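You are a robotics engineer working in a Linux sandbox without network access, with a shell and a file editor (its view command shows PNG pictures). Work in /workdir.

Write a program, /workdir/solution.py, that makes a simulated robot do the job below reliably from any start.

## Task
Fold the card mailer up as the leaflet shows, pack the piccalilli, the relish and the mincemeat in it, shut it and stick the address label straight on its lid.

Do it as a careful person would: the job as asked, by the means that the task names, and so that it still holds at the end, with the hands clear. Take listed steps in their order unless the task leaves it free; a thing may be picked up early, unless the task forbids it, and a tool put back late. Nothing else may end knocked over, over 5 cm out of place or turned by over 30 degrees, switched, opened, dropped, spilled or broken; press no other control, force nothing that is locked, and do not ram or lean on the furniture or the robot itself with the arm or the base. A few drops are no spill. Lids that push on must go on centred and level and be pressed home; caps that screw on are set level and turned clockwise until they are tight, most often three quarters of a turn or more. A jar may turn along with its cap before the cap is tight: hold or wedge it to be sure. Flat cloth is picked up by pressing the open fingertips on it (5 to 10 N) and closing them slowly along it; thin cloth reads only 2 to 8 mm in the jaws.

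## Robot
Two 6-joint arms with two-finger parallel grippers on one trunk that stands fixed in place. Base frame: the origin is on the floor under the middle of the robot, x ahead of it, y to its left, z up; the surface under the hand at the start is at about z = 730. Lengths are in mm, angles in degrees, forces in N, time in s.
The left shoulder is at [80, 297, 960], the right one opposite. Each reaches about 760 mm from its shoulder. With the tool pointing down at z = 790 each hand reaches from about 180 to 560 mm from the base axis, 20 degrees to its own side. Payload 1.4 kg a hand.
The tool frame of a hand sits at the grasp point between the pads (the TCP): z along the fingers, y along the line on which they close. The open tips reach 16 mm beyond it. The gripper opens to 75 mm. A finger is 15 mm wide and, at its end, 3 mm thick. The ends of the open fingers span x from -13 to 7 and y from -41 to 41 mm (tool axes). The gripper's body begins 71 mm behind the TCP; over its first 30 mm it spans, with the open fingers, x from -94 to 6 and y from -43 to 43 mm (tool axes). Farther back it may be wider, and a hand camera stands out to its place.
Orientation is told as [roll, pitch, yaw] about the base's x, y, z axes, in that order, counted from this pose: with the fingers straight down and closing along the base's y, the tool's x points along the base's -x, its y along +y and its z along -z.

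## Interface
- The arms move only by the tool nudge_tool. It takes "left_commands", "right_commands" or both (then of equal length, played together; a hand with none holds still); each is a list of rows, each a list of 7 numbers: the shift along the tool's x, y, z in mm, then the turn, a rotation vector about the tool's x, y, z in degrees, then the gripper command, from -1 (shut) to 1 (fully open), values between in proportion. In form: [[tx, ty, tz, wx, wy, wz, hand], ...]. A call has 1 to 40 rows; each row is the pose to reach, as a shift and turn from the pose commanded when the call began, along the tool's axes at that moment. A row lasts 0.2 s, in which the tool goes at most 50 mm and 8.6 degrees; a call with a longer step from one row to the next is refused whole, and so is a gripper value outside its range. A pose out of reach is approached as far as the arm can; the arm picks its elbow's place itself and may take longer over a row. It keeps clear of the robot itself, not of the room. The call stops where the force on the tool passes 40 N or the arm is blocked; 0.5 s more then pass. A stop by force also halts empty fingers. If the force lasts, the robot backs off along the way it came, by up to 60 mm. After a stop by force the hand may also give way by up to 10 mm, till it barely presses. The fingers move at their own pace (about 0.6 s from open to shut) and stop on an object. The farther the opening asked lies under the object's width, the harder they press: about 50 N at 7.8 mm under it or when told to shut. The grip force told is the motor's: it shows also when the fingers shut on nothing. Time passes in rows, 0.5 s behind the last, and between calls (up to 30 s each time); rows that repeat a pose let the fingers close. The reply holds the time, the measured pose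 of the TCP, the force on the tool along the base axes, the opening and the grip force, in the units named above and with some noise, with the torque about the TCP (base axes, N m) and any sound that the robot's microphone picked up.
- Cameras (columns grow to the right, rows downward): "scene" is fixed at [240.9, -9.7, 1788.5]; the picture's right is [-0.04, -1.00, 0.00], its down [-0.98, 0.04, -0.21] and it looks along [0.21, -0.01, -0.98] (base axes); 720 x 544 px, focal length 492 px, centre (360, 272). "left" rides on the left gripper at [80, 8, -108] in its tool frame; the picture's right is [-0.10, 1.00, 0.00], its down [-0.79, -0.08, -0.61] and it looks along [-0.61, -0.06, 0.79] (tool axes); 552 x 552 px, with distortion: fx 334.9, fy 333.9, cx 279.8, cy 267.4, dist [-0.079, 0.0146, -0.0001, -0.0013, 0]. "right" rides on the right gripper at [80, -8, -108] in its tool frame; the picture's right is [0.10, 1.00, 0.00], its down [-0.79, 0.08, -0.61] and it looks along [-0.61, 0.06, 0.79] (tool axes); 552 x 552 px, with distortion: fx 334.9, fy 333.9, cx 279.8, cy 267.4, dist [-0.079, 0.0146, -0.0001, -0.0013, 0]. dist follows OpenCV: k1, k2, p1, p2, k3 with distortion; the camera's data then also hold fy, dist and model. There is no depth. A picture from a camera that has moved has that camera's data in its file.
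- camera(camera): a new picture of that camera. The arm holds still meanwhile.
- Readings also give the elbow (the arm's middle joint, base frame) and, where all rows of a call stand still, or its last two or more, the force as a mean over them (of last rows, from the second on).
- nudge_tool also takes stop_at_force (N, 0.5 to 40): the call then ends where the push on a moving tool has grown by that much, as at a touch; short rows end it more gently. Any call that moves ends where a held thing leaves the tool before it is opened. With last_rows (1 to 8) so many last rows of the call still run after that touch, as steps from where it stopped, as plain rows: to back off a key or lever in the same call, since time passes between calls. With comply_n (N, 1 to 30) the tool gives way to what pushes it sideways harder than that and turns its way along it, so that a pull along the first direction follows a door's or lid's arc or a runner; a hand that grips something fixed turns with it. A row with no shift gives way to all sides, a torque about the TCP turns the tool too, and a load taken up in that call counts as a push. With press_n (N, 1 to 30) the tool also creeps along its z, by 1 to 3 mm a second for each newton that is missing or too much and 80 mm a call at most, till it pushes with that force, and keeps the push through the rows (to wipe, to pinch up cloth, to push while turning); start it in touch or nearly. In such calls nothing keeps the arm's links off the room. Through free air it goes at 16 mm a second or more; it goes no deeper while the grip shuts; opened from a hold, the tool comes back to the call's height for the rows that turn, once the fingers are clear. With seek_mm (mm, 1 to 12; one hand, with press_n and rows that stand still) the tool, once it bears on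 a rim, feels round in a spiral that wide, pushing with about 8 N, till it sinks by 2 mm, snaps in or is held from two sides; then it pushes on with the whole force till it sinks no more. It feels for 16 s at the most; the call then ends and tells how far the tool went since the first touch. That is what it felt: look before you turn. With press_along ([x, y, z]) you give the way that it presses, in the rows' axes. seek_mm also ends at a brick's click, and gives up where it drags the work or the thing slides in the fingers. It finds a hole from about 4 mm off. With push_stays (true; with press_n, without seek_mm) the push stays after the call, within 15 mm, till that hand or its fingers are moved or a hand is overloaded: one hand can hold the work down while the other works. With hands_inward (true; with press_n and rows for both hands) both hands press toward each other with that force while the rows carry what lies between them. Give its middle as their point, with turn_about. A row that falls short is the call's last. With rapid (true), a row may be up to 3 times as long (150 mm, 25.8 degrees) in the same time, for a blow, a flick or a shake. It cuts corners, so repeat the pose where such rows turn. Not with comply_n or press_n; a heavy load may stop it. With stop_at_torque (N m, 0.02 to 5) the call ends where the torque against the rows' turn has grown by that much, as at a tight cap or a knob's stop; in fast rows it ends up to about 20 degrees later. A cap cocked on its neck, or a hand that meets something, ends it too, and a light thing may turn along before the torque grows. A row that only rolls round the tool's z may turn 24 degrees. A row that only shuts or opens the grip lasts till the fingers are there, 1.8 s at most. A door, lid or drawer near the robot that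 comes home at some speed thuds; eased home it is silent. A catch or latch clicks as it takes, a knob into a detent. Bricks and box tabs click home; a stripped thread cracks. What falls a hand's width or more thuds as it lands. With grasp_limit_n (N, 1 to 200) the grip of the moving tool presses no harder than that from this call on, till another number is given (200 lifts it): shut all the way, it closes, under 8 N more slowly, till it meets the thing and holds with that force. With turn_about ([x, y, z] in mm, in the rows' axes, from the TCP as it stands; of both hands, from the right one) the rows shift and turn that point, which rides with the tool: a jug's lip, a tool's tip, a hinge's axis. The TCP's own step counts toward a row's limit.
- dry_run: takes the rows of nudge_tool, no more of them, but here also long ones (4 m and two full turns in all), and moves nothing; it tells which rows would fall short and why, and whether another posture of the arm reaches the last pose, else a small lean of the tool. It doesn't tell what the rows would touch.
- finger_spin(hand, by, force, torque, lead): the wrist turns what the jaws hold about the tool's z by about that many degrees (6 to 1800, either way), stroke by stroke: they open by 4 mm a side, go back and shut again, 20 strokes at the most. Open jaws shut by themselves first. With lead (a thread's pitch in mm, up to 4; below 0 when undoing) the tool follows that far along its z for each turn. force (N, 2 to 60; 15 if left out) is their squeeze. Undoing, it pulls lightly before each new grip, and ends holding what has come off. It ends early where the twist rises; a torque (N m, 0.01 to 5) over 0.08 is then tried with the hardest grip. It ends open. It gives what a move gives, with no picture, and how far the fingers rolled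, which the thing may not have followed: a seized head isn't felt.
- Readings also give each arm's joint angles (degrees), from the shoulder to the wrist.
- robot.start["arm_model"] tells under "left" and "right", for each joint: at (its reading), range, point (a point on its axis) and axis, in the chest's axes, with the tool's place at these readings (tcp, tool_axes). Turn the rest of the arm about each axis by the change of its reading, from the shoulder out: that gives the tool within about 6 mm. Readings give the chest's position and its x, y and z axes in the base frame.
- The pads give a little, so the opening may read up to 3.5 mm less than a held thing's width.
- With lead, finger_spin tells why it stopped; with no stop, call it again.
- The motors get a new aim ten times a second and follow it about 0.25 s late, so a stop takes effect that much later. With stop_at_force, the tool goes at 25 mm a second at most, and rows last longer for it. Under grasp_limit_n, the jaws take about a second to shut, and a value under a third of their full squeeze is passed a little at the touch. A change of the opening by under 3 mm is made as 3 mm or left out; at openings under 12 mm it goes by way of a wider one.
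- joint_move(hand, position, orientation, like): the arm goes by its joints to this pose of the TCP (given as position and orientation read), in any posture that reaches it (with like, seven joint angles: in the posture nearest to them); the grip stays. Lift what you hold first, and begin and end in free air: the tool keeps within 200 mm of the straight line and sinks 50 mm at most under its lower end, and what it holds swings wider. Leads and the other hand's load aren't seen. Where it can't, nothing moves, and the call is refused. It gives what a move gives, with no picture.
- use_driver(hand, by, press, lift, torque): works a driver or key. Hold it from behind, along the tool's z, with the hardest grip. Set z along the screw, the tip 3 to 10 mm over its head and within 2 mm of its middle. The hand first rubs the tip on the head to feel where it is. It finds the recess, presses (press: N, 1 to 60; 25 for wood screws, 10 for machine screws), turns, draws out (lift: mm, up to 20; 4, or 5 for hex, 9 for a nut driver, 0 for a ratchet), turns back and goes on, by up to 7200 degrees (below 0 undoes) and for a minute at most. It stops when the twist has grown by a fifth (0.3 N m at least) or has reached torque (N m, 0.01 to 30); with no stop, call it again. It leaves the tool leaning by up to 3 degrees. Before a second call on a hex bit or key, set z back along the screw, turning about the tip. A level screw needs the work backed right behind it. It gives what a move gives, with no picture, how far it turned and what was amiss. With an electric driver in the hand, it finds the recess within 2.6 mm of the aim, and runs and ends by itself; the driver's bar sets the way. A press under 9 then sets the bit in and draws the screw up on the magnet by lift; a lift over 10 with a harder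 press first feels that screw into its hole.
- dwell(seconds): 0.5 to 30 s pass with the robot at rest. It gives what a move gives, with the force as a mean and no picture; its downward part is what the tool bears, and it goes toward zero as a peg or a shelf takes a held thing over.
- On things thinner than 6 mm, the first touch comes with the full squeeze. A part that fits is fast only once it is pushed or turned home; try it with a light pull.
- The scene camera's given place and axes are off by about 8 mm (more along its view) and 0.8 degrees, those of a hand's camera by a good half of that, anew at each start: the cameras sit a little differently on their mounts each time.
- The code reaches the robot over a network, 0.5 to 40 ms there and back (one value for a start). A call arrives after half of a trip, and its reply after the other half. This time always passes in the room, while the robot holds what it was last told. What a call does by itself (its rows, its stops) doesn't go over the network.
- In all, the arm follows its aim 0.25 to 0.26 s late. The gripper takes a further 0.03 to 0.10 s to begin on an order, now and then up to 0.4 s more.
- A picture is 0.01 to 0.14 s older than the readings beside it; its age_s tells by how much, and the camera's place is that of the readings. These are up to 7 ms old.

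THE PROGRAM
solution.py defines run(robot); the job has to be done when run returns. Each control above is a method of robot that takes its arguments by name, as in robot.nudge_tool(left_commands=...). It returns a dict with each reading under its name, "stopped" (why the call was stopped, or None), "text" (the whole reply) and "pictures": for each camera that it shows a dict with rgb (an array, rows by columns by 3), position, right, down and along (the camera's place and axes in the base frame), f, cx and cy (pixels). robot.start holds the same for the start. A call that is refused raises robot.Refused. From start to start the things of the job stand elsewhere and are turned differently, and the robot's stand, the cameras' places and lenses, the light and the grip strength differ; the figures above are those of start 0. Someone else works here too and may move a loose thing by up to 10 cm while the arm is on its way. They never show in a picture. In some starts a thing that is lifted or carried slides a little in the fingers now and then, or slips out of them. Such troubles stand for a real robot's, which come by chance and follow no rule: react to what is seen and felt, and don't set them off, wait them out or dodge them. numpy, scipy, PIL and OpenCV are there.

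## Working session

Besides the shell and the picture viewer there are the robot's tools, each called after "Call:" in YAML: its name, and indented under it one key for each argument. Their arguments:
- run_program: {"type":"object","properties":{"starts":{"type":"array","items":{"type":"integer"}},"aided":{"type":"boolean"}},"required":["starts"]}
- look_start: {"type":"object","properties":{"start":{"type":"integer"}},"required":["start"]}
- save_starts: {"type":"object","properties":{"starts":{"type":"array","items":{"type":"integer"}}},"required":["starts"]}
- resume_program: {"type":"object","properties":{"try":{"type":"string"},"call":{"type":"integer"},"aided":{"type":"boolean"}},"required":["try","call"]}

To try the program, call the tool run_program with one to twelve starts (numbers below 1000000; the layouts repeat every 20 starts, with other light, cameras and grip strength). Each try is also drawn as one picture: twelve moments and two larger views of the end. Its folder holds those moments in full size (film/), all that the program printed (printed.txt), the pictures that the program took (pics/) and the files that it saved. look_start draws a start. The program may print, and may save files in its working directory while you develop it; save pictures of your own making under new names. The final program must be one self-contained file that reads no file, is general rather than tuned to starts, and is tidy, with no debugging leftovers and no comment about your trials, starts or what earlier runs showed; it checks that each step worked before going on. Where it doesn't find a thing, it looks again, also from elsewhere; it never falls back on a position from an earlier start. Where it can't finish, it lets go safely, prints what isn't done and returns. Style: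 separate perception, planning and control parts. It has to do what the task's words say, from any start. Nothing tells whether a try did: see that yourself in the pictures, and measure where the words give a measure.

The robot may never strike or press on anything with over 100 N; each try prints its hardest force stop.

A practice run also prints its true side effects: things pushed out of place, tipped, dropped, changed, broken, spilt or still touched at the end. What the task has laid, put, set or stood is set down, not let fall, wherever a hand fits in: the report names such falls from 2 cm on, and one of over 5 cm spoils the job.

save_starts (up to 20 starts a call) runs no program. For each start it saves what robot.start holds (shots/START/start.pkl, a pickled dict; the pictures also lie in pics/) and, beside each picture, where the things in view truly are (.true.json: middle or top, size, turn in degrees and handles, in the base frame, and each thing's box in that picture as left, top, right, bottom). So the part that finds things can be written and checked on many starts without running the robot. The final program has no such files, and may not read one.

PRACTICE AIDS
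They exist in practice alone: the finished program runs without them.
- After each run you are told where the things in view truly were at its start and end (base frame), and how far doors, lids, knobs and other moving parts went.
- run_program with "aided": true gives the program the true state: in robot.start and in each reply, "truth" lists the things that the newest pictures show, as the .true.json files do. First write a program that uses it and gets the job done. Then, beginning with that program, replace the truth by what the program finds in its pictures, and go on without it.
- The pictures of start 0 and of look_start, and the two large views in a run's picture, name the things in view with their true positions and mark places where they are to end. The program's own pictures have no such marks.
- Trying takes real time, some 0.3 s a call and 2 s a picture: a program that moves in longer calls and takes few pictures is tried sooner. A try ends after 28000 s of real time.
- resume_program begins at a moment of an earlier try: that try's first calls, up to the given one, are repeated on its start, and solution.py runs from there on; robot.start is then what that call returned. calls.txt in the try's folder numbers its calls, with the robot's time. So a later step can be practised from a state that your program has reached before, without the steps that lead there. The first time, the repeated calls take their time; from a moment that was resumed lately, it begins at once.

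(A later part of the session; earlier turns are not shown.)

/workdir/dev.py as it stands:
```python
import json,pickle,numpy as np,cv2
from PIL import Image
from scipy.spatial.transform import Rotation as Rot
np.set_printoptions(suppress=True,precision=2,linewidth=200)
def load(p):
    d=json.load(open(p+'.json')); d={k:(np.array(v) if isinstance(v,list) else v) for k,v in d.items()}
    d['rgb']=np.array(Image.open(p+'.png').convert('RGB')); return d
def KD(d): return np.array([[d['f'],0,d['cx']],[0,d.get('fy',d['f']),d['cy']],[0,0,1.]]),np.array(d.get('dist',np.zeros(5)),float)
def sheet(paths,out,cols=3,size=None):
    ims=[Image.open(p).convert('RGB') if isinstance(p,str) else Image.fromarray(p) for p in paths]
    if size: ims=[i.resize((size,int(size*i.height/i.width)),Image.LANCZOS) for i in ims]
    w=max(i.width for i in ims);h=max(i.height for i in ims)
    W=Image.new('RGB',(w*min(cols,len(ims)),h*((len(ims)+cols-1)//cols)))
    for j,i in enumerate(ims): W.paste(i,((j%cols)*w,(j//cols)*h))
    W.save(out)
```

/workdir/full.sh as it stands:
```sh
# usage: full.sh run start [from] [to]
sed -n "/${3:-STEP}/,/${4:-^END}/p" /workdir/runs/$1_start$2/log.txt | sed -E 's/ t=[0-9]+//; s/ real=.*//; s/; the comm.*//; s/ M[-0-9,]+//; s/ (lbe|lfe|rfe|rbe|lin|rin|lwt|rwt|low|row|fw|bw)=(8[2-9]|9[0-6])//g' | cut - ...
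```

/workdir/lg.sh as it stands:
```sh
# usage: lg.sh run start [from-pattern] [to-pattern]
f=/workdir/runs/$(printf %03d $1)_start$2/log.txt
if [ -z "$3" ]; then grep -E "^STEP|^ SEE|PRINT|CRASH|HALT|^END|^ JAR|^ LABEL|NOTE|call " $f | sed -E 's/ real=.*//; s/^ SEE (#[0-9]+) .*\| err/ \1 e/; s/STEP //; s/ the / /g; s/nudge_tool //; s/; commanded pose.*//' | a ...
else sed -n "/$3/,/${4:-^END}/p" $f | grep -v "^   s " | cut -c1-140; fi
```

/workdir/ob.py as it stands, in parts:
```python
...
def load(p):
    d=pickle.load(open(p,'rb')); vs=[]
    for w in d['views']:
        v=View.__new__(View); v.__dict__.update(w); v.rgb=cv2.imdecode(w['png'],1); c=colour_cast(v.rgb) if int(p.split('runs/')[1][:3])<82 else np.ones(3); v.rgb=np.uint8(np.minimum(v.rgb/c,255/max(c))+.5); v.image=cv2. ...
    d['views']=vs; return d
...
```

```bash
cd /workdir && cat > sum.sh <<'EOF'
# usage: sum.sh run
for d in /workdir/runs/$1_*; do echo ${d##*start} $(grep -E "NOTE label" $d/log.txt | sed 's/NOTE//') $(grep "JAR.* in " $d/log.txt | tail -3 | sed -E 's/ JAR #[0-9]+ (.)... in ([^ ]+) .*err ([-0-9]+,[-0-9]+).*/\1 \2(\3)/') $(sed -n '/STEP fold the tuck/,/STEP shut/p' $d/log.txt | grep SEE | head -1 | grep -oE "[lr]lw=[0-9]+") $(grep "^STEP" $d/log.txt | sed -E 's/STEP //; s/ #.*//' | sort | uniq -c | awk '$1>1' | tr -s ' ' | tr '\n' ';') $(grep -E "^END" $d/log.txt | grep -oE "\['.*'\]|\[\]" | head -1 | cut -c1-30) $(grep -E "^END" $d/log.txt | grep -oE "[0-9.]+\)" | tr -d ')'); done
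EOF
sh sum.sh 115
```

```text
360 label [ 1.4 -22.8 53. -0. -0.4 -0.9] m -1,41(-1,-3) r -4,-46(-1,-2) p 14,-5(-1,-2) llw=93 rlw=94 2 pack the mincemeat; [] 0 0 0 3
361 label [ 0.5 -18.7 53.6 -0. -1. -0.7] m -1,41(0,-2) r 2,-40(-1,0) p 18,1(-1,0) llw=92 rlw=92 2 fold the right ears; 2 pack the mincemeat; [] 0 0 0 3
362 label [ 1.2 -21.2 53.1 0. -0.7 0.5] m 0,43(1,-3) r -5,-45(0,-1) p 16,-3(-1,-2) llw=92 rlw=92 2 pack the mincemeat; [] 0 0 0 3
363 label [ 2.5 -16.3 53.1 0. -1. 0.6] m 0,42(0,-3) r -6,-42(1,-1) p 19,-1(1,0) llw=93 rlw=90 2 pack the mincemeat; [] 0 0 0 3
364 m -3,36(-2,0) r -4,-47(-2,0) p 17,-8(-1,3) 2 fold the back wall; 2 fold the front wall; 2 fold the left wing; 4 fold the right wing; 2 open the lid again; 5 shut the lid; ['shut the lid'] 0 0 0 0
367 label [ 1.5 -20.3 53. -0. -0. 0.7] m -2,40(-1,-2) r -4,-46(-1,-1) p 20,-1(-1,0) llw=93 rlw=92 2 pack the piccalilli; [] 0 0 0 3
368 label [ 0.8 -22.9 53. -0. -0.8 -0.9] m -2,42(-1,-4) r 4,-42(-1,-2) p 18,-2(0,0) llw=92 rlw=92 2 pack the mincemeat; 2 pack the relish; [] 0 0 0 3
369 label [ 1.9 -20.1 53.1 -0. -0.8 -1.6] m -4,42(0,-3) r -2,-45(1,-1) p 19,-1(0,-1) llw=94 rlw=91 [] 0 0 0 3
373 label [ 1.7 -26.4 53. -0. -0.7 -1.8] m 0,43(1,1) r -2,-47(0,0) p 16,-4(-1,0) llw=94 rlw=93 2 fold the right ears; [] 0 0 0 3
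378 label [ 1.5 -12.5 53.2 0. -0. 0.1] m 1,41(0,-4) r -3,-49(1,-4) p 20,-4(2,-1) llw=92 rlw=92 [] 0 0 0 3
```

```bash
cd /workdir && sh lg.sh 115 364 | head -60 | cut -c1-140; sh full.sh 115 364 "STEP fold the tuck" "STEP open" | head -32
```

```text
 NOTE blank [np.float32(0.45775226)]
 NOTE agreeing [np.int64(14), np.int64(12)]
 LABEL True err 0,1,2,0 0
 JAR #70 picc 304,192,739  fit 1 err 0,0,0 
 JAR #70 reli 237,203,739  fit 0 err 0,-1,0 
 JAR #70 minc 534,289,739  fit 1 err -8,0,0 
move piccalilli aside #70 t=179
 JAR #72 picc 303,191,740  fit 2 err -1,-1,1 
 JAR #74 picc 303,191,740  fit 2 err -1,-1,1 
 JAR #84 picc 493,207,740  fit 2 err -2,-1,1 
move relish aside #84 t=202
 JAR #86 reli 236,203,739  fit 0 err 0,-1,0 
 JAR #88 reli 235,203,740  fit 1 err -1,-1,1 
 JAR #98 reli 334,266,739  fit 0 err -3,1,0 
push blank #98 t=228 #106 e -1,1,0 
raise front edge #106 t=247 #120 e -1,0,0 
raise lid #120 t=277
 NOTE agreement 0.67 #140 e -1,1,0 bw~109 lid~90 rin~-4
fold front wall #140 t=329
PRINT Could not fold front wall: there is no room for both hands at mailer. #144 e -1,1,0 
fold front wall #144 t=334 #168 e 0,0,0 tf~87 rlw~104
draw blank #168 t=391 #182 e -1,1,0 rlw~105
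fold back wall #182 t=428
PRINT Could not fold back wall: there is no room for both hands at mailer. #184 e 0,2,0 tf~-4
fold back wall #184 t=428 #217 e -1,0,0 
lean back wall #217 t=512 #236 e 0,1,1 
fold right ears #236 t=551 #261 e 0,1,0 
fold left ears #261 t=621 #287 e -1,1,0 
 JAR #287 picc 493,207,740  fit 3 err -23,5,1 
right back wall #287 t=691 #304 e 0,1,0 
fold right wall #304 t=734
   call 325 heard: click #340 e -1,1,0 rwt~90 rin~90
lean lid back #340 t=806 #359 e -1,0,0 rlw~45 rwt~90 rin~90
fold left wall #359 t=844
   call 380 heard: click #394 e 0,0,0 lfe~90 lbe~90 rlw~45 rwt~90 rin~90
pack piccalilli #394 t=911
 JAR #396 picc 515,200,740  fit 4 err -1,-1,1 
 JAR #402 picc 513,201,739  fit 1 err -3,-1,0 
 JAR #422 picc in 17,1  fit 1 err 0,0,0  #426 e -1,0,1 rwt~90 rin~90
pack relish #426 t=969
 JAR #428 reli 336,266,739  fit 0 err -1,0,0 
 JAR #431 reli 336,265,739  fit 0 err -1,0,0 
 JAR #451 reli in -4,-46  fit 0 err -1,0,0 
 JAR #451 picc in 17,1  fit 7 err -1,-1,0  #455 e -1,0,0 rwt~90 rin~90
pack mincemeat #455 t=1024
 JAR #457 minc 537,290,739  fit 0 err -5,1,0 
 JAR #463 minc 539,289,739  fit 0 err -3,-1,0 
 JAR #483 minc in -3,36  fit 7 err -2,0,0 
 JAR #483 reli in -4,-47  fit 2 err -2,0,0 
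 JAR #483 picc in 17,-8  fit 2 err -1,3,0  #487 e -1,0,-1 rwt~90 rin~90
fold left wing #487 t=1084 #495 e -3,0,0 rwt~90 rin~90 #522 e -1,1,0 lid~26 tf~-4 llw~2 rlw~6 rwt~90 rin~90
open lid again #522 t=1149
PRINT Could not open lid again: right hand has no room at [ 532. -111.  845.]. #524 e 2,0,0 rlw~4 rwt~90 rin~90
fold left wing #524 t=1149 #531 e -2,-1,0 rwt~90 rin~90 #550 e -1,1,0 rwt~90 rin~90
fold right wing #550 t=1195 #558 e 0,2,0 rlw~64 rin~90 #587 e -2,1,0 tf~70 rwt~90
shut lid #587 t=1265 #619 e 0,0,0 tf~101 rwt~90 rin~90
open lid again #619 t=1325 #641 e -1,0,0 tf~47 rwt~90 rin~90
fold right wing #641 t=1376 #648 e 0,3,0 rin~90 #667 e -1,1,0 tf~42 rlw~89 rwt~90 rin~90
fold right wing #667 t=1419 #674 e 0,2,0  #693 e 0,2,1 tf~51 rwt~90 rin~90
```

```bash
cd /workdir && grep -E "SEE #(140|144|168|182|184|359|495|522|524|531|550|558|587|619|641|667|693)" runs/115_start364/log.txt | sed -E 's/ (lbe|lfe|rfe|rbe|lin|rin|lwt|rwt|low|row)[=~](8[2-9]|9[0-6])//g' | cut -c1-140; cat ob.py; cat > t.py <<'EOF'
from ob import *
import glob
ims=[]
for n in (140,168,522):
    d=load(f'runs/115_start364/mailer{n:04d}.pkl')
    ims.append(np.vstack([cv2.resize(v.rgb[...,::-1],(400,400)) for v in d['views']]))
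cv2.imwrite('v/m.png',np.hstack(ims))
EOF
OMP_NUM_THREADS=1 python t.py
```

```text
 SEE #140 M338,-75,740 y-89 t0 bw=41 fw=9 | err -1,1,0 bw~109 lid~90 rin~-4
 SEE #144 M338,-75,740 y-89 t0 bw=41 fw=9 | err -1,1,0 
 SEE #168 M339,-75,740 y-89 t0 fw=81 | err 0,0,0 tf~87 rlw~104
 SEE #182 M356,-7,740 y-90 t0 bw=39 fw=81 | err -1,1,0 rlw~105
 SEE #184 M356,-7,740 y-90 t0 bw=39 fw=81 | err 0,2,0 tf~-4
 SEE #359 M364,-6,740 y-90 t0 bw=88 fw=88 lid=-21 tf=-2 | err -1,0,0 rlw~45
 SEE #495 M369,-38,741 y-89 t0 bw=89 fw=90 lid=-21 | err -3,0,0
 SEE #522 M369,-39,740 y-89 t0 fw=90 llw=92 lid=-21 | err -1,1,0 lid~26 tf~-4 llw~2 rlw~6
 SEE #524 M369,-39,740 y-89 t0 fw=90 llw=92 lid=-21 | err 2,0,0 rlw~4
 SEE #531 M371,-39,741 y-89 t0 bw=90 fw=90 | err -2,-1,0
 SEE #550 M371,-40,740 y-89 t0 fw=90 llw=94 lid=-21 | err -1,1,0
 SEE #558 M382,38,741 y-92 t0 bw=90 fw=90 llw=94 lid=-21 | err 0,2,0 rlw~64
 SEE #587 M383,41,740 y-92 t0 fw=90 llw=94 lid=-21 rlw=93 | err -2,1,0 tf~70
 SEE #619 M380,41,740 y-93 t0 fw=90 llw=94 lid=54 rlw=93 tf=-54 | err 0,0,0 tf~101
 SEE #641 M380,40,740 y-93 t0 llw=94 lid=-13 rlw=80 tf=-53 | err -1,0,0 tf~47
 SEE #667 M391,47,740 y-89 t0 fw=90 llw=94 lid=-14 rlw=93 tf=-50 | err -1,1,0 tf~42 rlw~89
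 SEE #693 M393,50,740 y-89 t0 llw=94 lid=-19 rlw=93 tf=-49 | err 0,2,1 tf~51
from x import *
from dev import sheet
def load(p):
    d=pickle.load(open(p,'rb')); vs=[]
    for w in d['views']:
        v=View.__new__(View); v.__dict__.update(w); v.rgb=cv2.imdecode(w['png'],1); c=colour_cast(v.rgb) if int(p.split('runs/')[1][:3])<82 else np.ones(3); v.rgb=np.uint8(np.minimum(v.rgb/c,255/max(c))+.5); v.image=cv2.GaussianBlur(v.rgb.astype(np.float32),(0,0),.7); vs.append(v)
    d['views']=vs; return d
if __name__=='__main__':
    ps=sorted(glob.glob(sys.argv[1])); ims=[v.rgb for p in ps for v in load(p)['views']]; print(ps)
    sheet(ims[:20],'v/s.png',int(sys.argv[3]) if len(sys.argv)>3 else 4,int(sys.argv[2]) if len(sys.argv)>2 else 360)
```

View /workdir/v/m.png

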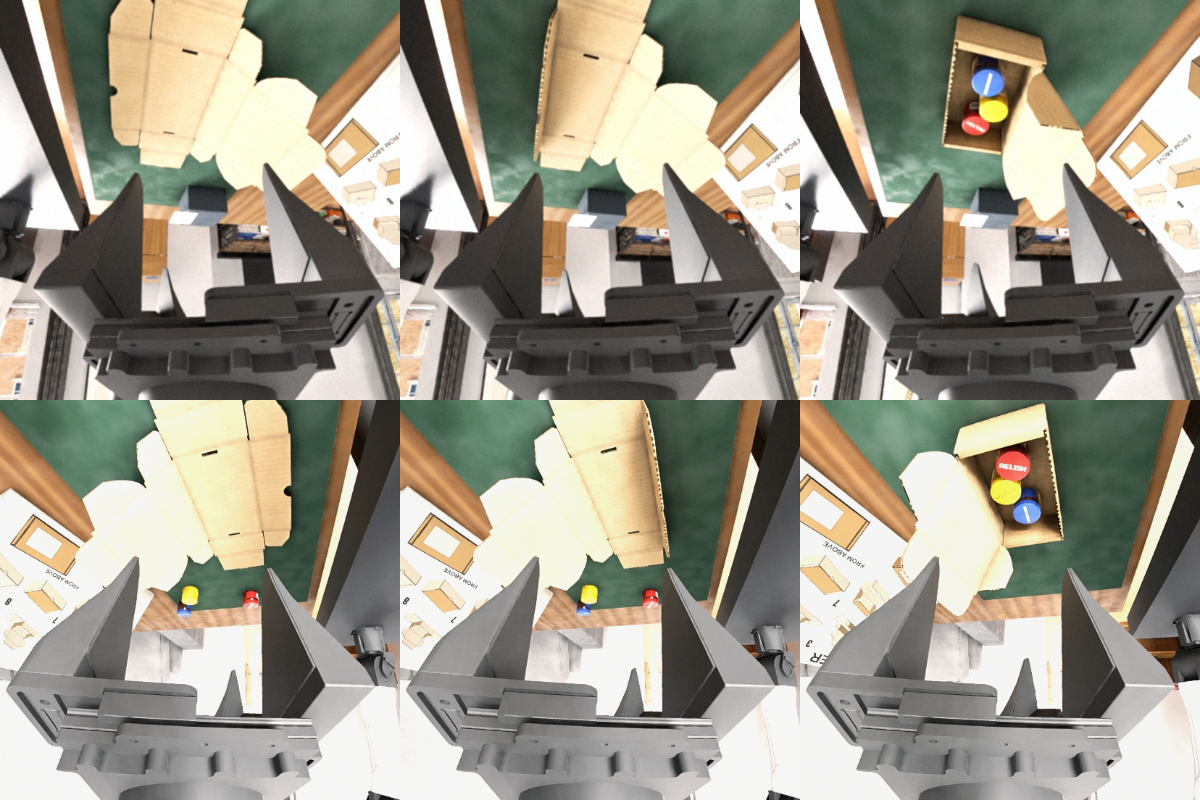

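```bash
cd /workdir && cat src/b_see2.py; sed -n 1,100p src/b_see.py
```

```text
# ----------------------------------------------------------------------
# Seeing how the mailer lies and how far it is folded
# ----------------------------------------------------------------------

NAMES = list(PANELS)


def hangs_on(name, other):
    return name is not None and (name == other or hangs_on(PANELS[name].parent, other))


def panel_edges():
    """Points along all cuts and creases: their panels, places, directions, outward directions, and which are creases."""
    found = []
    for index, (name, panel) in enumerate(PANELS.items()):
        points, tangents = along_outline(panel.outline, 5.0, 5.0)
        outward = tangents[:, ::-1] * (1, -1)
        outward *= np.where(panel.covers(points + 0.3 * outward), -1, 1)[:, None]

        def on_crease(child):
            return (np.abs((points - child.hinge[:2]) @ child.outward[:2]) < 1) & child.covers(points + child.outward[:2])

        free = ~np.any([on_crease(child) & (child.parent == name) for child in PANELS.values()], 0)
        found.append([part[free] for part in (np.full(len(points), index), lift(points, -THICK / 2), lift(tangents),
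                                              lift(outward), on_crease(panel) & (index > 0))])
    return [np.concatenate(part) for part in zip(*found)]


def panel_chart():
    cells = np.mgrid[-260:260, -260:260].reshape(2, -1).T + 0.5
    return np.max([(index + 1) * panel.covers(cells) for index, panel in enumerate(PANELS.values())], 0).reshape(520, 520) - 1


class Sight:
    """A picture of the mailer, ready to be compared with a model of it."""

    EDGES, CHART = panel_edges(), panel_chart()
    PARENTS = np.array([NAMES.index(panel.parent or "base") for panel in PANELS.values()])

    def __init__(self, view, board):
        self.view, self.shift = view, np.zeros(3)
        logs = np.log(view.image + 10)
        warmth, redness = logs[..., 0] - logs[..., 2], logs[..., 0] - logs[..., 1]
        ground = view.ground(BOARD_Z)
        over_board = board.distance(ground) < 1
        sample = over_board & is_card(view.image)
        least = 0.55 * np.percentile(warmth[sample], 15) if sample.any() else 0.2
        brown = (warmth > least) & (redness > 0) & (redness < 0.65 * warmth)
        green = is_green(view.image) & (redness < -0.15)
        pale = (warmth < least) & (view.image.min(2) > 150)
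        self.layers = np.dstack([logs, np.float32(brown) - np.float32(green | pale)])
        evidence = np.float32(brown & over_board) - np.float32(green | pale)
        self.evidence = cv2.resize(evidence, None, fx=1 / 3, fy=1 / 3, interpolation=cv2.INTER_AREA)

    def shape(self, mailer):
        shape = np.zeros(np.array(self.view.rgb.shape[:2]) // 3, np.uint8)
        corners = [apply(mailer.frames[name], lift(panel.outline, -THICK / 2)) for name, panel in PANELS.items()]
        pixels = (self.view.project(np.vstack(corners) + self.shift) - 1) / 3
        for part in np.split(pixels, np.cumsum([len(c) for c in corners])[:-1]):
            if part.min() > -3000:
                cv2.fillPoly(shape, [np.round(part * 16).astype(np.int32)], 1, shift=4)
        return shape

    def depths(self, frames, eye, points):
        """How far along the line of sight to each point, as a share of it, each panel is met."""
        starts = np.einsum("kj,kji->ki", eye - frames[:, :3, 3], frames[:, :3, :3])
        rays = (points - eye) @ frames[:, :3, :3]
        share = -(starts[:, 2:] + THICK / 2) / np.where(rays[..., 2] == 0, 1e-9, rays[..., 2])
        cells = np.clip(starts[:, None, :2] + share[..., None] * rays[..., :2] + 260, 0, 519).astype(int)
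        return np.where((self.CHART[cells[..., 0], cells[..., 1]] == np.arange(len(frames))[:, None]) & (share > 0), share, np.inf)

    def edges(self, mailer):
        """The model's edges in view: their panels, points, directions along and across, and which have card behind them."""
        frames, eye = np.array(list(mailer.frames.values())), self.view.pose[:3, 3] - self.shift
        owner, *flat, crease = self.EDGES
        points, along, outward = (np.einsum("nij,nj->ni", frames[owner, :3, :3], v) for v in flat)
        points += frames[owner, :3, 3]
        normal, beside, rays = frames[owner, :3, 2], frames[self.PARENTS[owner], :3, 2], points - eye
        outward = np.where(crease[:, None], outward - normal - beside, outward)
        across = np.cross(rays, along)
        across *= (np.sign(np.sum(across * outward, 1)) / np.linalg.norm(across, axis=1))[:, None]
        bulge = np.where(crease, np.minimum(np.sum(across * outward, 1), 1), np.abs(np.sum(across * normal, 1)))
        points += across * (bulge * THICK / 2)[:, None]
        ridge = (np.sum(normal * beside, 1) < 0.8) & (np.maximum(np.sum(rays * normal, 1), np.sum(rays * beside, 1)) > 0)
        met = self.depths(frames, eye, points + across).min(0)
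        seen = (ridge | ~crease) & (met > 1.012)
        return owner[seen], points[seen], along[seen], across[seen], np.isfinite(met[seen])

    def match(self, mailer, reach):
        """The model's edges, with how far off the picture's edge lies at each and how well it agrees."""
        owner, points, along, across, backed = self.edges(mailer)
        pixels, ahead, aside = self.view.project(np.array([points, points + along, points + across]) + self.shift)
        ahead, aside = ahead - pixels, aside - pixels
        scale = np.maximum(np.linalg.norm(aside, axis=1), 1e-3)
        steps = np.arange(-reach - 3, reach + 4)
        lines = pixels[:, None] + steps[:, None] * (aside / scale[:, None])[:, None]
        layers = sum(self.view.sample(lines + by * ahead[:, None], self.layers) for by in (-2.3, 0, 2.3)) / 3
        rise = np.linalg.norm(layers[:, 2:, :3] - layers[:, :-2, :3], axis=2)
        a, b, c = rise[:, 1:-3], rise[:, 2:-2], rise[:, 3:-1]
        inner, outer = layers[:, :-6, 3], layers[:, 6:, 3]
        fitting = np.where(backed[:, None], 0.6 * (outer > 0.3), np.interp(outer, (-1, 0, 1), (1, 0.6, 0.6)))
        merit = np.clip(b / 0.2 - 0.15, 0, 1) * ((b >= a) & (b > c) & (inner > 0.3)) * fitting
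        merit *= 1 - 0.5 * (steps[3:-3] / reach) ** 2
        rows, at = np.arange(len(points)), merit.argmax(1)
        a, b, c = a[rows, at], b[rows, at], c[rows, at]
        off = (at - reach + np.clip(0.5 * (a - c) / np.minimum(a - 2 * b + c, -1e-6), -0.5, 0.5)) / scale
        known = self.view.inside(pixels, 4) & (np.abs(layers[:, reach:reach + 7, 3]).max(1) > 0.5)
        return [part[known] for part in (owner, points, across, off, merit[rows, at])]

    def score(self, mailer, reach=2):
        return np.sum(self.match(mailer, reach)[-1] - 0.25) + 0.12 * np.sum(self.evidence * self.shape(mailer))


class MailerFit:
    """Fits the mailer's place and the angles of its creases to pictures."""

    MOVES = np.array([[hangs_on(name, other) for other in NAMES[1:]] for name in NAMES])

    def __init__(self, views, board):
        self.sights = [Sight(view, board) for view in views]

    def score(self, mailer, reach=2):
        return sum(sight.score(mailer, reach) for sight in self.sights)

    def refine(self, start, reaches=(10, 7, 5, 3, 3)):
        """The model nearby whose edges lie best on those of the pictures."""
        spread = np.r_[12, 12, 4, np.full(len(NAMES) - 1, 5.0), np.full(3 * len(self.sights), 0.7)]
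        mailer, x = start, np.zeros(len(spread))
        x[len(NAMES) + 2:] = np.ravel([sight.shift for sight in self.sights])
        for reach in reaches:
            pivots = np.array([mailer.place[:3, 3]] + [mailer.point(name, *PANELS[name].hinge) for name in NAMES[1:]])
            axes = np.radians([Z] + [mailer.direction(name, PANELS[name].axis) for name in NAMES[1:]])
            parts = []
            for index, sight in enumerate(self.sights):
                owner, points, across, off, merit = sight.match(mailer, reach)
                turning = np.einsum("nkj,nj->nk", np.cross(axes, points[:, None] - pivots), across)
                turning[:, 1:] *= self.MOVES[owner]
                parts.append((np.c_[across[:, :2], turning, np.kron(np.eye(len(self.sights))[index], across)], off, merit))
            slopes, off, merit = (np.concatenate(part) for part in zip(*parts))
            step = np.zeros(len(x))
            for width in np.geomspace(reach, reach / 4, 4):
                weight = 0.2 * merit / (1 + ((off - slopes @ step) / width) ** 2) ** 2
                step = np.linalg.solve(slopes.T * weight @ slopes + np.diag(spread ** -2), slopes.T * weight @ off - x / spread ** 2)
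            x += step
            mailer = Mailer(shifted(start.place @ flat_pose(0, 0, x[2]), (*x[:2], 0)),
                            {name: start.angles[name] + more for name, more in zip(NAMES[1:], x[3:])}, start.contents)
            for sight, shift in zip(self.sights, x[len(NAMES) + 2:].reshape(-1, 3)):
                sight.shift = shift.copy()
        return mailer

    def best(self, mailer, rivals, count=2, lead=2):
        """The mailer, or one of its rivals if that fits better by this lead."""
        shifts, top = [sight.shift for sight in self.sights], self.score(mailer) + lead
        for rival in sorted(rivals, key=lambda rival: -self.score(rival, 4))[:count]:
            rival = self.refine(rival)
            if self.score(rival) > top:
                mailer, shifts, top = rival, [sight.shift for sight in self.sights], self.score(rival)
            for sight, shift in zip(self.sights, shifts):
                sight.shift = shift
        return mailer

    def displaced(self, mailer):
        """For each turn, the place up to a hand's length away at which the mailer would cover most card and least board."""
        cloud = mailer.cloud()[::8] - mailer.place[:3, 3]
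        spots = mailer.place[:3, 3] + lift(np.mgrid[-132:133:12, -132:133:12].reshape(2, -1).T)
        found = []
        for yaw in range(-64, 65, 8):
            points = spots[:, None] + cloud @ turn(Z, yaw).T
            votes = sum(sight.view.sample((sight.view.project(points) - 1) / 3, sight.evidence) for sight in self.sights)
            found.append(mailer.moved(pose(turn(Z, yaw) @ mailer.place[:3, :3], spots[votes.sum(1).argmax()])))
        return found

    def agreement(self, mailer):
        """The share of the model's edges that the pictures have too."""
        return np.mean(np.concatenate([sight.match(mailer, 2)[-1] > 0.2 for sight in self.sights] + [np.zeros(5)]))

    def find(self, guesses):
        """The model that fits best, from these guesses and from all that differ from them by their place or by one fold."""
        likeliest = squared(guesses[0])
        mailer = self.best(self.refine(likeliest), guesses[1:])
        for guess in (likeliest, *guesses[1:]):
            mailer = self.best(mailer, self.displaced(guess), 3)
        mailer = self.best(mailer, [likeliest.moved(shifted(mailer.place, 9 * heading(h))) for h in range(0, 360, 90)], 4)
        for side in SIDES:
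            mailer = self.best(mailer, [mailer.bent(side_angles(side, *roll)) for roll in SIDE_SHAPES], 1)
        if likeliest.angles["tuck flap"] > 30:
            mailer = self.best(mailer, [likeliest.moved(mailer.place).bent({"lid": lid, "tuck flap": 135 - lid / 2})
                                        for lid in range(54, 91, 6)], 3)
        for name, angles in CREASE_RANGES.items():
            if name not in held_square(mailer):
                untouched = all(abs(guess.angles[name] - mailer.angles[name]) < 6 for guess in guesses)
                mailer = self.best(mailer, [mailer.bent({name: angle}) for angle in angles], 1, 6 if untouched else 2)
        return squared(self.refine(squared(mailer), (3, 3)))


SIDE_SHAPES = [(outer, roll) for outer in range(0, 71, 10) for roll in range(0, 2 * outer + 21, 20)] + [(90, 180)]
CREASE_RANGES = {"back wall": range(0, 101, 4), "front wall": range(0, 97, 8), "lid": range(-44, 96, 4),
                 "tuck flap": range(-10, 111, 8),
                 **{f"{side} {part}": range(least, 100, 9) for side in SIDES
                    for part, least in (("lid wing", -9), ("front ear", -9), ("back ear", -45))}}


def side_angles(side, outer, roll):
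    return {side + " outer wall": outer, side + " wall top": roll / 2, side + " inner wall": roll / 2}


def is_locked(mailer, side):
    """A side wall stays upright only if it is locked."""
    return mailer.angles[side + " outer wall"] > 78


def held_square(mailer):
    parts = ("outer wall", "wall top", "inner wall", "front ear", "back ear")
    names = [f"{side} {part}" for side in SIDES if is_locked(mailer, side) for part in parts]
    return names and names + ["front wall", "back wall"]


def squared(mailer):
    """The mailer with all that its locked side walls hold at right angles, and the lid's slope kept."""
    angles = dict.fromkeys(held_square(mailer), 90.0)
    return mailer.bent({**angles, "lid": mailer.angles["lid"] + mailer.angles["back wall"] - 90} if angles else {})


# ======================================================================
# Perception
# ======================================================================

class View:
    """A picture, rid of a colour cast, with its lens and the place of its camera."""

    def __init__(self, data, cast=(1, 1, 1)):
        self.rgb = np.uint8(np.minimum(np.asarray(data["rgb"]) / cast, 255 / max(cast)) + 0.5)
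        self.f = vec(data["f"], data.get("fy", data["f"]))
        self.centre = vec(data["cx"], data["cy"]) - 0.5
        self.dist = np.array(data.get("dist", np.zeros(5)), float)
        axes = np.array([data["right"], data["down"], data["along"]], float).T
        self.given = pose(Rotation.from_matrix(axes).as_matrix(), data["position"])
        self.pose = self.given
        self.image = cv2.GaussianBlur(self.rgb.astype(np.float32), (0, 0), 0.7)

    def project(self, points, camera=None):
        """Pixels of points in the room; those out of sight come far outside the picture."""
        p = apply(inverse(self.pose if camera is None else camera), points)
        depth = np.maximum(p[..., 2], 1e-3)
        x, y = p[..., 0] / depth, p[..., 1] / depth
        r2 = np.minimum(x * x + y * y, 4.0)
        k1, k2, p1, p2, k3 = self.dist
        gain = 1 + r2 * (k1 + r2 * (k2 + r2 * k3))
        u = x * gain + 2 * p1 * x * y + p2 * (r2 + 2 * x * x)
        v = y * gain + p1 * (r2 + 2 * y * y) + 2 * p2 * x * y
        pixels = np.stack([u, v], -1) * self.f + self.centre
        return np.where((p[..., 2:] > 15) & (r2[..., None] < 4), pixels, -1e4)

    def rays(self, pixels):
        lens = np.array([[self.f[0], 0, self.centre[0]], [0, self.f[1], self.centre[1]], [0, 0, 1]])
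        flat = cv2.undistortPoints(np.asarray(pixels, float).reshape(-1, 1, 2), lens, self.dist)[:, 0]
        return np.c_[flat, np.ones(len(flat))] @ self.pose[:3, :3].T

    def on_level(self, pixels, z):
        rays = self.rays(pixels)
        return self.pose[:3, 3] + rays * ((z - self.pose[2, 3]) / rays[:, 2:])

    def ground(self, z):
        """For each pixel, the point on a level that it shows; far away if it looks above it."""
        h, w = self.rgb.shape[:2]
        grid = np.mgrid[1.5:h:4, 1.5:w:4][::-1]
        rays = cv2.resize(self.rays(grid.reshape(2, -1).T).reshape(*grid.shape[1:], 3), (w, h))
        return self.pose[:3, 3] + rays * ((z - self.pose[2, 3]) / np.minimum(rays[..., 2:], -1e-3))

    def inside(self, pixels, margin=2):
        h, w = self.rgb.shape[:2]
        return np.all((pixels >= margin) & (pixels <= vec(w - 1, h - 1) - margin), -1)

    def sample(self, pixels, image=None):
        p = np.asarray(pixels, np.float32)
        grid = p.reshape(-1, 1, 2) if p.ndim == 2 else p
        out = cv2.remap(self.image if image is None else image, grid[..., 0].copy(), grid[..., 1].copy(),
                        cv2.INTER_LINEAR)
        return out[:, 0] if p.ndim == 2 else out


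def colour_cast(rgb):
    """The cast of a picture from a hand, by the grey gripper that fills its lower part."""
    grey = (np.median(np.asarray(rgb)[400:520, 170:380], (0, 1)) / (1.03, 1, 0.97) + 1) ** 0.7
    return grey / grey.mean()


def is_green(rgb):
    r, g, b = np.moveaxis(rgb + 4.0, -1, 0)
    return (g > 1.12 * r) & (g > 1.0 * b) & (g > 22)


def is_card(rgb):
    r, g, b = np.moveaxis(rgb + 4.0, -1, 0)
    return (r > 0.97 * g) & (r < 1.5 * g) & (g > 1.07 * b) & (g < 2.0 * b) & (r > 100)


BLANK = mirrored([(-93.7, 0.1), (-95, 5), (-98.8, 8.9), (-104, 10.3), (-104, 88), (-102, 88.1), (-100.5, 109.3),
                  (-86.1, 134.3), (-58.3, 134.3), (-52.9, 130), (-52.7, 143.8), (-48.9, 143.9), (-45.7, 200.7),
                  (-9.5, 200.7), (-9, 203.6), (9, 203.6), (9.5, 200.7), (45.7, 200.7), (48.9, 143.9), (52.7, 143.8),
                  (52.9, 130), (58.3, 134.3), (86.1, 134.3), (100.5, 109.3), (102, 87.4), (108.1, 86.9),
                  (111.4, 93.8), (117.3, 101.2), (126.4, 109.3), (137.3, 116.6), (148.5, 122.9), (181.4, 122.9),
                  (196.4, 80.5), (202, 80), (202, 74.7), (227.9, 74.7), (235.8, 73.2), (243.1, 68.4),
                  (248.1, 61.2), (249.7, 52.4)])


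def find_blank(view, z, centre, reach, yaws, cell=3.0):
    """The flat blank's pose on the level z, by matching its shape; and the share of it that agrees."""
    half = int((reach + 290) / cell)
    steps = np.arange(-half, half + 1) * cell
    gx, gy = np.meshgrid(centre[0] + steps, centre[1] + steps, indexing="ij")
    colours = view.sample(view.project(np.stack([gx, gy, np.full_like(gx, z)], -1)))
    card, green = is_card(colours).astype(np.float32), is_green(colours).astype(np.float32)
    size = int(290 / cell)
    best = (-np.inf, None)
    for yaw in yaws:
        shape = np.zeros((2 * size + 1, 2 * size + 1), np.uint8)
        corners = (BLANK @ turn(Z, yaw)[:2, :2].T / cell + size)[:, ::-1]
        cv2.fillPoly(shape, [np.round(corners * 16).astype(np.int32)], 1, shift=4)
        disc = cv2.getStructuringElement(cv2.MORPH_ELLIPSE, (11, 11))
        rim = (cv2.dilate(shape, disc) - shape).astype(np.float32)
```

```bash
cd /workdir && wc -l src/*.py && cat src/b_see2.py && cat fm.py
```

```text
   321 src/a_geom.py
   294 src/b_see.py
   223 src/b_see2.py
   192 src/b_see3.py
   283 src/c_ctl.py
   754 src/d_plan.py
   937 src/e_job.py
  3004 total


# ----------------------------------------------------------------------
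# Seeing how the mailer lies and how far it is folded
# ----------------------------------------------------------------------

NAMES = list(PANELS)


def hangs_on(name, other):
    return name is not None and (name == other or hangs_on(PANELS[name].parent, other))


def panel_edges():
    """Points along all cuts and creases: their panels, places, directions, outward directions, and which are creases."""
    found = []
    for index, (name, panel) in enumerate(PANELS.items()):
        points, tangents = along_outline(panel.outline, 5.0, 5.0)
        outward = tangents[:, ::-1] * (1, -1)
        outward *= np.where(panel.covers(points + 0.3 * outward), -1, 1)[:, None]

        def on_crease(child):
            return (np.abs((points - child.hinge[:2]) @ child.outward[:2]) < 1) & child.covers(points + child.outward[:2])

        free = ~np.any([on_crease(child) & (child.parent == name) for child in PANELS.values()], 0)
        found.append([part[free] for part in (np.full(len(points), index), lift(points, -THICK / 2), lift(tangents),
                                              lift(outward), on_crease(panel) & (index > 0))])
    return [np.concatenate(part) for part in zip(*found)]


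def panel_chart():
    cells = np.mgrid[-260:260, -260:260].reshape(2, -1).T + 0.5
    return np.max([(index + 1) * panel.covers(cells) for index, panel in enumerate(PANELS.values())], 0).reshape(520, 520) - 1


class Sight:
    """A picture of the mailer, ready to be compared with a model of it."""

    EDGES, CHART = panel_edges(), panel_chart()
    PARENTS = np.array([NAMES.index(panel.parent or "base") for panel in PANELS.values()])

    def __init__(self, view, board):
        self.view, self.shift = view, np.zeros(3)
        logs = np.log(view.image + 10)
        warmth, redness = logs[..., 0] - logs[..., 2], logs[..., 0] - logs[..., 1]
        ground = view.ground(BOARD_Z)
        over_board = board.distance(ground) < 1
        sample = over_board & is_card(view.image)
        least = 0.55 * np.percentile(warmth[sample], 15) if sample.any() else 0.2
        brown = (warmth > least) & (redness > 0) & (redness < 0.65 * warmth)
        green = is_green(view.image) & (redness < -0.15)
        pale = (warmth < least) & (view.image.min(2) > 150)
        self.layers = np.dstack([logs, np.float32(brown) - np.float32(green | pale)])
        evidence = np.float32(brown & over_board) - np.float32(green | pale)
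        self.evidence = cv2.resize(evidence, None, fx=1 / 3, fy=1 / 3, interpolation=cv2.INTER_AREA)

    def shape(self, mailer):
        shape = np.zeros(np.array(self.view.rgb.shape[:2]) // 3, np.uint8)
        corners = [apply(mailer.frames[name], lift(panel.outline, -THICK / 2)) for name, panel in PANELS.items()]
        pixels = (self.view.project(np.vstack(corners) + self.shift) - 1) / 3
        for part in np.split(pixels, np.cumsum([len(c) for c in corners])[:-1]):
            if part.min() > -3000:
                cv2.fillPoly(shape, [np.round(part * 16).astype(np.int32)], 1, shift=4)
        return shape

    def depths(self, frames, eye, points):
        """How far along the line of sight to each point, as a share of it, each panel is met."""
        starts = np.einsum("kj,kji->ki", eye - frames[:, :3, 3], frames[:, :3, :3])
        rays = (points - eye) @ frames[:, :3, :3]
        share = -(starts[:, 2:] + THICK / 2) / np.where(rays[..., 2] == 0, 1e-9, rays[..., 2])
        cells = np.clip(starts[:, None, :2] + share[..., None] * rays[..., :2] + 260, 0, 519).astype(int)
        return np.where((self.CHART[cells[..., 0], cells[..., 1]] == np.arange(len(frames))[:, None]) & (share > 0), share, np.inf)

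    def edges(self, mailer):
        """The model's edges in view: their panels, points, directions along and across, and which have card behind them."""
        frames, eye = np.array(list(mailer.frames.values())), self.view.pose[:3, 3] - self.shift
        owner, *flat, crease = self.EDGES
        points, along, outward = (np.einsum("nij,nj->ni", frames[owner, :3, :3], v) for v in flat)
        points += frames[owner, :3, 3]
        normal, beside, rays = frames[owner, :3, 2], frames[self.PARENTS[owner], :3, 2], points - eye
        outward = np.where(crease[:, None], outward - normal - beside, outward)
        across = np.cross(rays, along)
        across *= (np.sign(np.sum(across * outward, 1)) / np.linalg.norm(across, axis=1))[:, None]
        bulge = np.where(crease, np.minimum(np.sum(across * outward, 1), 1), np.abs(np.sum(across * normal, 1)))
        points += across * (bulge * THICK / 2)[:, None]
        ridge = (np.sum(normal * beside, 1) < 0.8) & (np.maximum(np.sum(rays * normal, 1), np.sum(rays * beside, 1)) > 0)
        met = self.depths(frames, eye, points + across).min(0)
        seen = (ridge | ~crease) & (met > 1.012)
        return owner[seen], points[seen], along[seen], across[seen], np.isfinite(met[seen])

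    def match(self, mailer, reach):
        """The model's edges, with how far off the picture's edge lies at each and how well it agrees."""
        owner, points, along, across, backed = self.edges(mailer)
        pixels, ahead, aside = self.view.project(np.array([points, points + along, points + across]) + self.shift)
        ahead, aside = ahead - pixels, aside - pixels
        scale = np.maximum(np.linalg.norm(aside, axis=1), 1e-3)
        steps = np.arange(-reach - 3, reach + 4)
        lines = pixels[:, None] + steps[:, None] * (aside / scale[:, None])[:, None]
        layers = sum(self.view.sample(lines + by * ahead[:, None], self.layers) for by in (-2.3, 0, 2.3)) / 3
        rise = np.linalg.norm(layers[:, 2:, :3] - layers[:, :-2, :3], axis=2)
        a, b, c = rise[:, 1:-3], rise[:, 2:-2], rise[:, 3:-1]
        inner, outer = layers[:, :-6, 3], layers[:, 6:, 3]
        fitting = np.where(backed[:, None], 0.6 * (outer > 0.3), np.interp(outer, (-1, 0, 1), (1, 0.6, 0.6)))
        merit = np.clip(b / 0.2 - 0.15, 0, 1) * ((b >= a) & (b > c) & (inner > 0.3)) * fitting
        merit *= 1 - 0.5 * (steps[3:-3] / reach) ** 2
        rows, at = np.arange(len(points)), merit.argmax(1)
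        a, b, c = a[rows, at], b[rows, at], c[rows, at]
        off = (at - reach + np.clip(0.5 * (a - c) / np.minimum(a - 2 * b + c, -1e-6), -0.5, 0.5)) / scale
        known = self.view.inside(pixels, 4) & (np.abs(layers[:, reach:reach + 7, 3]).max(1) > 0.5)
        return [part[known] for part in (owner, points, across, off, merit[rows, at])]

    def score(self, mailer, reach=2):
        return np.sum(self.match(mailer, reach)[-1] - 0.25) + 0.12 * np.sum(self.evidence * self.shape(mailer))


class MailerFit:
    """Fits the mailer's place and the angles of its creases to pictures."""

    MOVES = np.array([[hangs_on(name, other) for other in NAMES[1:]] for name in NAMES])

    def __init__(self, views, board):
        self.sights = [Sight(view, board) for view in views]

    def score(self, mailer, reach=2):
        return sum(sight.score(mailer, reach) for sight in self.sights)

    def refine(self, start, reaches=(10, 7, 5, 3, 3)):
        """The model nearby whose edges lie best on those of the pictures."""
        spread = np.r_[12, 12, 4, np.full(len(NAMES) - 1, 5.0), np.full(3 * len(self.sights), 0.7)]
        mailer, x = start, np.zeros(len(spread))
        x[len(NAMES) + 2:] = np.ravel([sight.shift for sight in self.sights])
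        for reach in reaches:
            pivots = np.array([mailer.place[:3, 3]] + [mailer.point(name, *PANELS[name].hinge) for name in NAMES[1:]])
            axes = np.radians([Z] + [mailer.direction(name, PANELS[name].axis) for name in NAMES[1:]])
            parts = []
            for index, sight in enumerate(self.sights):
                owner, points, across, off, merit = sight.match(mailer, reach)
                turning = np.einsum("nkj,nj->nk", np.cross(axes, points[:, None] - pivots), across)
                turning[:, 1:] *= self.MOVES[owner]
                parts.append((np.c_[across[:, :2], turning, np.kron(np.eye(len(self.sights))[index], across)], off, merit))
            slopes, off, merit = (np.concatenate(part) for part in zip(*parts))
            step = np.zeros(len(x))
            for width in np.geomspace(reach, reach / 4, 4):
                weight = 0.2 * merit / (1 + ((off - slopes @ step) / width) ** 2) ** 2
                step = np.linalg.solve(slopes.T * weight @ slopes + np.diag(spread ** -2), slopes.T * weight @ off - x / spread ** 2)
            x += step
            mailer = Mailer(shifted(start.place @ flat_pose(0, 0, x[2]), (*x[:2], 0)),
                            {name: start.angles[name] + more for name, more in zip(NAMES[1:], x[3:])}, start.contents)
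            for sight, shift in zip(self.sights, x[len(NAMES) + 2:].reshape(-1, 3)):
                sight.shift = shift.copy()
        return mailer

    def best(self, mailer, rivals, count=2, lead=2):
        """The mailer, or one of its rivals if that fits better by this lead."""
        shifts, top = [sight.shift for sight in self.sights], self.score(mailer) + lead
        for rival in sorted(rivals, key=lambda rival: -self.score(rival, 4))[:count]:
            rival = self.refine(rival)
            if self.score(rival) > top:
                mailer, shifts, top = rival, [sight.shift for sight in self.sights], self.score(rival)
            for sight, shift in zip(self.sights, shifts):
                sight.shift = shift
        return mailer

    def displaced(self, mailer):
        """For each turn, the place up to a hand's length away at which the mailer would cover most card and least board."""
        cloud = mailer.cloud()[::8] - mailer.place[:3, 3]
        spots = mailer.place[:3, 3] + lift(np.mgrid[-132:133:12, -132:133:12].reshape(2, -1).T)
        found = []
        for yaw in range(-64, 65, 8):
            points = spots[:, None] + cloud @ turn(Z, yaw).T
            votes = sum(sight.view.sample((sight.view.project(points) - 1) / 3, sight.evidence) for sight in self.sights)
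            found.append(mailer.moved(pose(turn(Z, yaw) @ mailer.place[:3, :3], spots[votes.sum(1).argmax()])))
        return found

    def agreement(self, mailer):
        """The share of the model's edges that the pictures have too."""
        return np.mean(np.concatenate([sight.match(mailer, 2)[-1] > 0.2 for sight in self.sights] + [np.zeros(5)]))

    def find(self, guesses):
        """The model that fits best, from these guesses and from all that differ from them by their place or by one fold."""
        likeliest = squared(guesses[0])
        mailer = self.best(self.refine(likeliest), guesses[1:])
        for guess in (likeliest, *guesses[1:]):
            mailer = self.best(mailer, self.displaced(guess), 3)
        mailer = self.best(mailer, [likeliest.moved(shifted(mailer.place, 9 * heading(h))) for h in range(0, 360, 90)], 4)
        for side in SIDES:
            mailer = self.best(mailer, [mailer.bent(side_angles(side, *roll)) for roll in SIDE_SHAPES], 1)
        if likeliest.angles["tuck flap"] > 30:
            mailer = self.best(mailer, [likeliest.moved(mailer.place).bent({"lid": lid, "tuck flap": 135 - lid / 2})
                                        for lid in range(54, 91, 6)], 3)
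        for name, angles in CREASE_RANGES.items():
            if name not in held_square(mailer):
                untouched = all(abs(guess.angles[name] - mailer.angles[name]) < 6 for guess in guesses)
                mailer = self.best(mailer, [mailer.bent({name: angle}) for angle in angles], 1, 6 if untouched else 2)
        return squared(self.refine(squared(mailer), (3, 3)))


SIDE_SHAPES = [(outer, roll) for outer in range(0, 71, 10) for roll in range(0, 2 * outer + 21, 20)] + [(90, 180)]
CREASE_RANGES = {"back wall": range(0, 101, 4), "front wall": range(0, 97, 8), "lid": range(-44, 96, 4),
                 "tuck flap": range(-10, 111, 8),
                 **{f"{side} {part}": range(least, 100, 9) for side in SIDES
                    for part, least in (("lid wing", -9), ("front ear", -9), ("back ear", -45))}}


def side_angles(side, outer, roll):
    return {side + " outer wall": outer, side + " wall top": roll / 2, side + " inner wall": roll / 2}


def is_locked(mailer, side):
    """A side wall stays upright only if it is locked."""
    return mailer.angles[side + " outer wall"] > 78


def held_square(mailer):
    parts = ("outer wall", "wall top", "inner wall", "front ear", "back ear")
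    names = [f"{side} {part}" for side in SIDES if is_locked(mailer, side) for part in parts]
    return names and names + ["front wall", "back wall"]


def squared(mailer):
    """The mailer with all that its locked side walls hold at right angles, and the lid's slope kept."""
    angles = dict.fromkeys(held_square(mailer), 90.0)
    return mailer.bent({**angles, "lid": mailer.angles["lid"] + mailer.angles["back wall"] - 90} if angles else {})
from ob import *
def draw(fit,m,h=330):
    out=[]
    for s in fit.sights:
        im=cv2.resize(s.view.rgb,None,fx=2,fy=2,interpolation=cv2.INTER_CUBIC)
        o,p,a,off,mer=s.match(m,2)
        for q,k in zip(s.view.project(p+s.shift)*2+.5,mer): cv2.circle(im,tuple(np.round(q*8).astype(int).tolist()),14,(0,60,255) if k>.25 else (255,0,0),-1,cv2.LINE_AA,3)
        out.append(im[:2*h])
    return out
AG=[]
def one(p):
    d=load(p); t0=time.time(); fit=MailerFit(d['views'],d['board']); m=fit.find([d['mailer'],d['args'][0]]); T=d['fresh']; A=true_angles(T)
    e=untwist(inverse(d['D']@true_place(T))@m.place)[[0,1,5]].round(1) if 'M' in T else None
    s=' '.join(f"{ab(n)}={m.angles[n]:.0f}"+(f"/{A[n]:.0f}" if n in A else '?') for n in NAMES[1:] if abs(m.angles[n]-A.get(n,d['mailer'].angles[n]))>7 and n not in held_square(m))
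    AG.append(fit.agreement(m))
    if s or e is None or AG[-1]<.6 or np.abs(e).max()>2.6 or len(sys.argv)<5 and '*' not in sys.argv[1]: print(p[5:-4].replace('_start','/').replace('mailer',''),e,f'sc{fit.score(m):.0f} ag{fit.agreement(m):.2f}',s,f'{time.time()-t0:.1f}s',flush=True)
    return draw(fit,m)
if __name__=='__main__':
    ims=[i for g in sys.argv[1:] for p in sorted(glob.glob(g)) for i in one(p)]
    print(len(AG),np.percentile(AG,[0,5,25,50,100]).round(2).tolist()); sheet(ims[-6:],'v/s.png',2,800)
```

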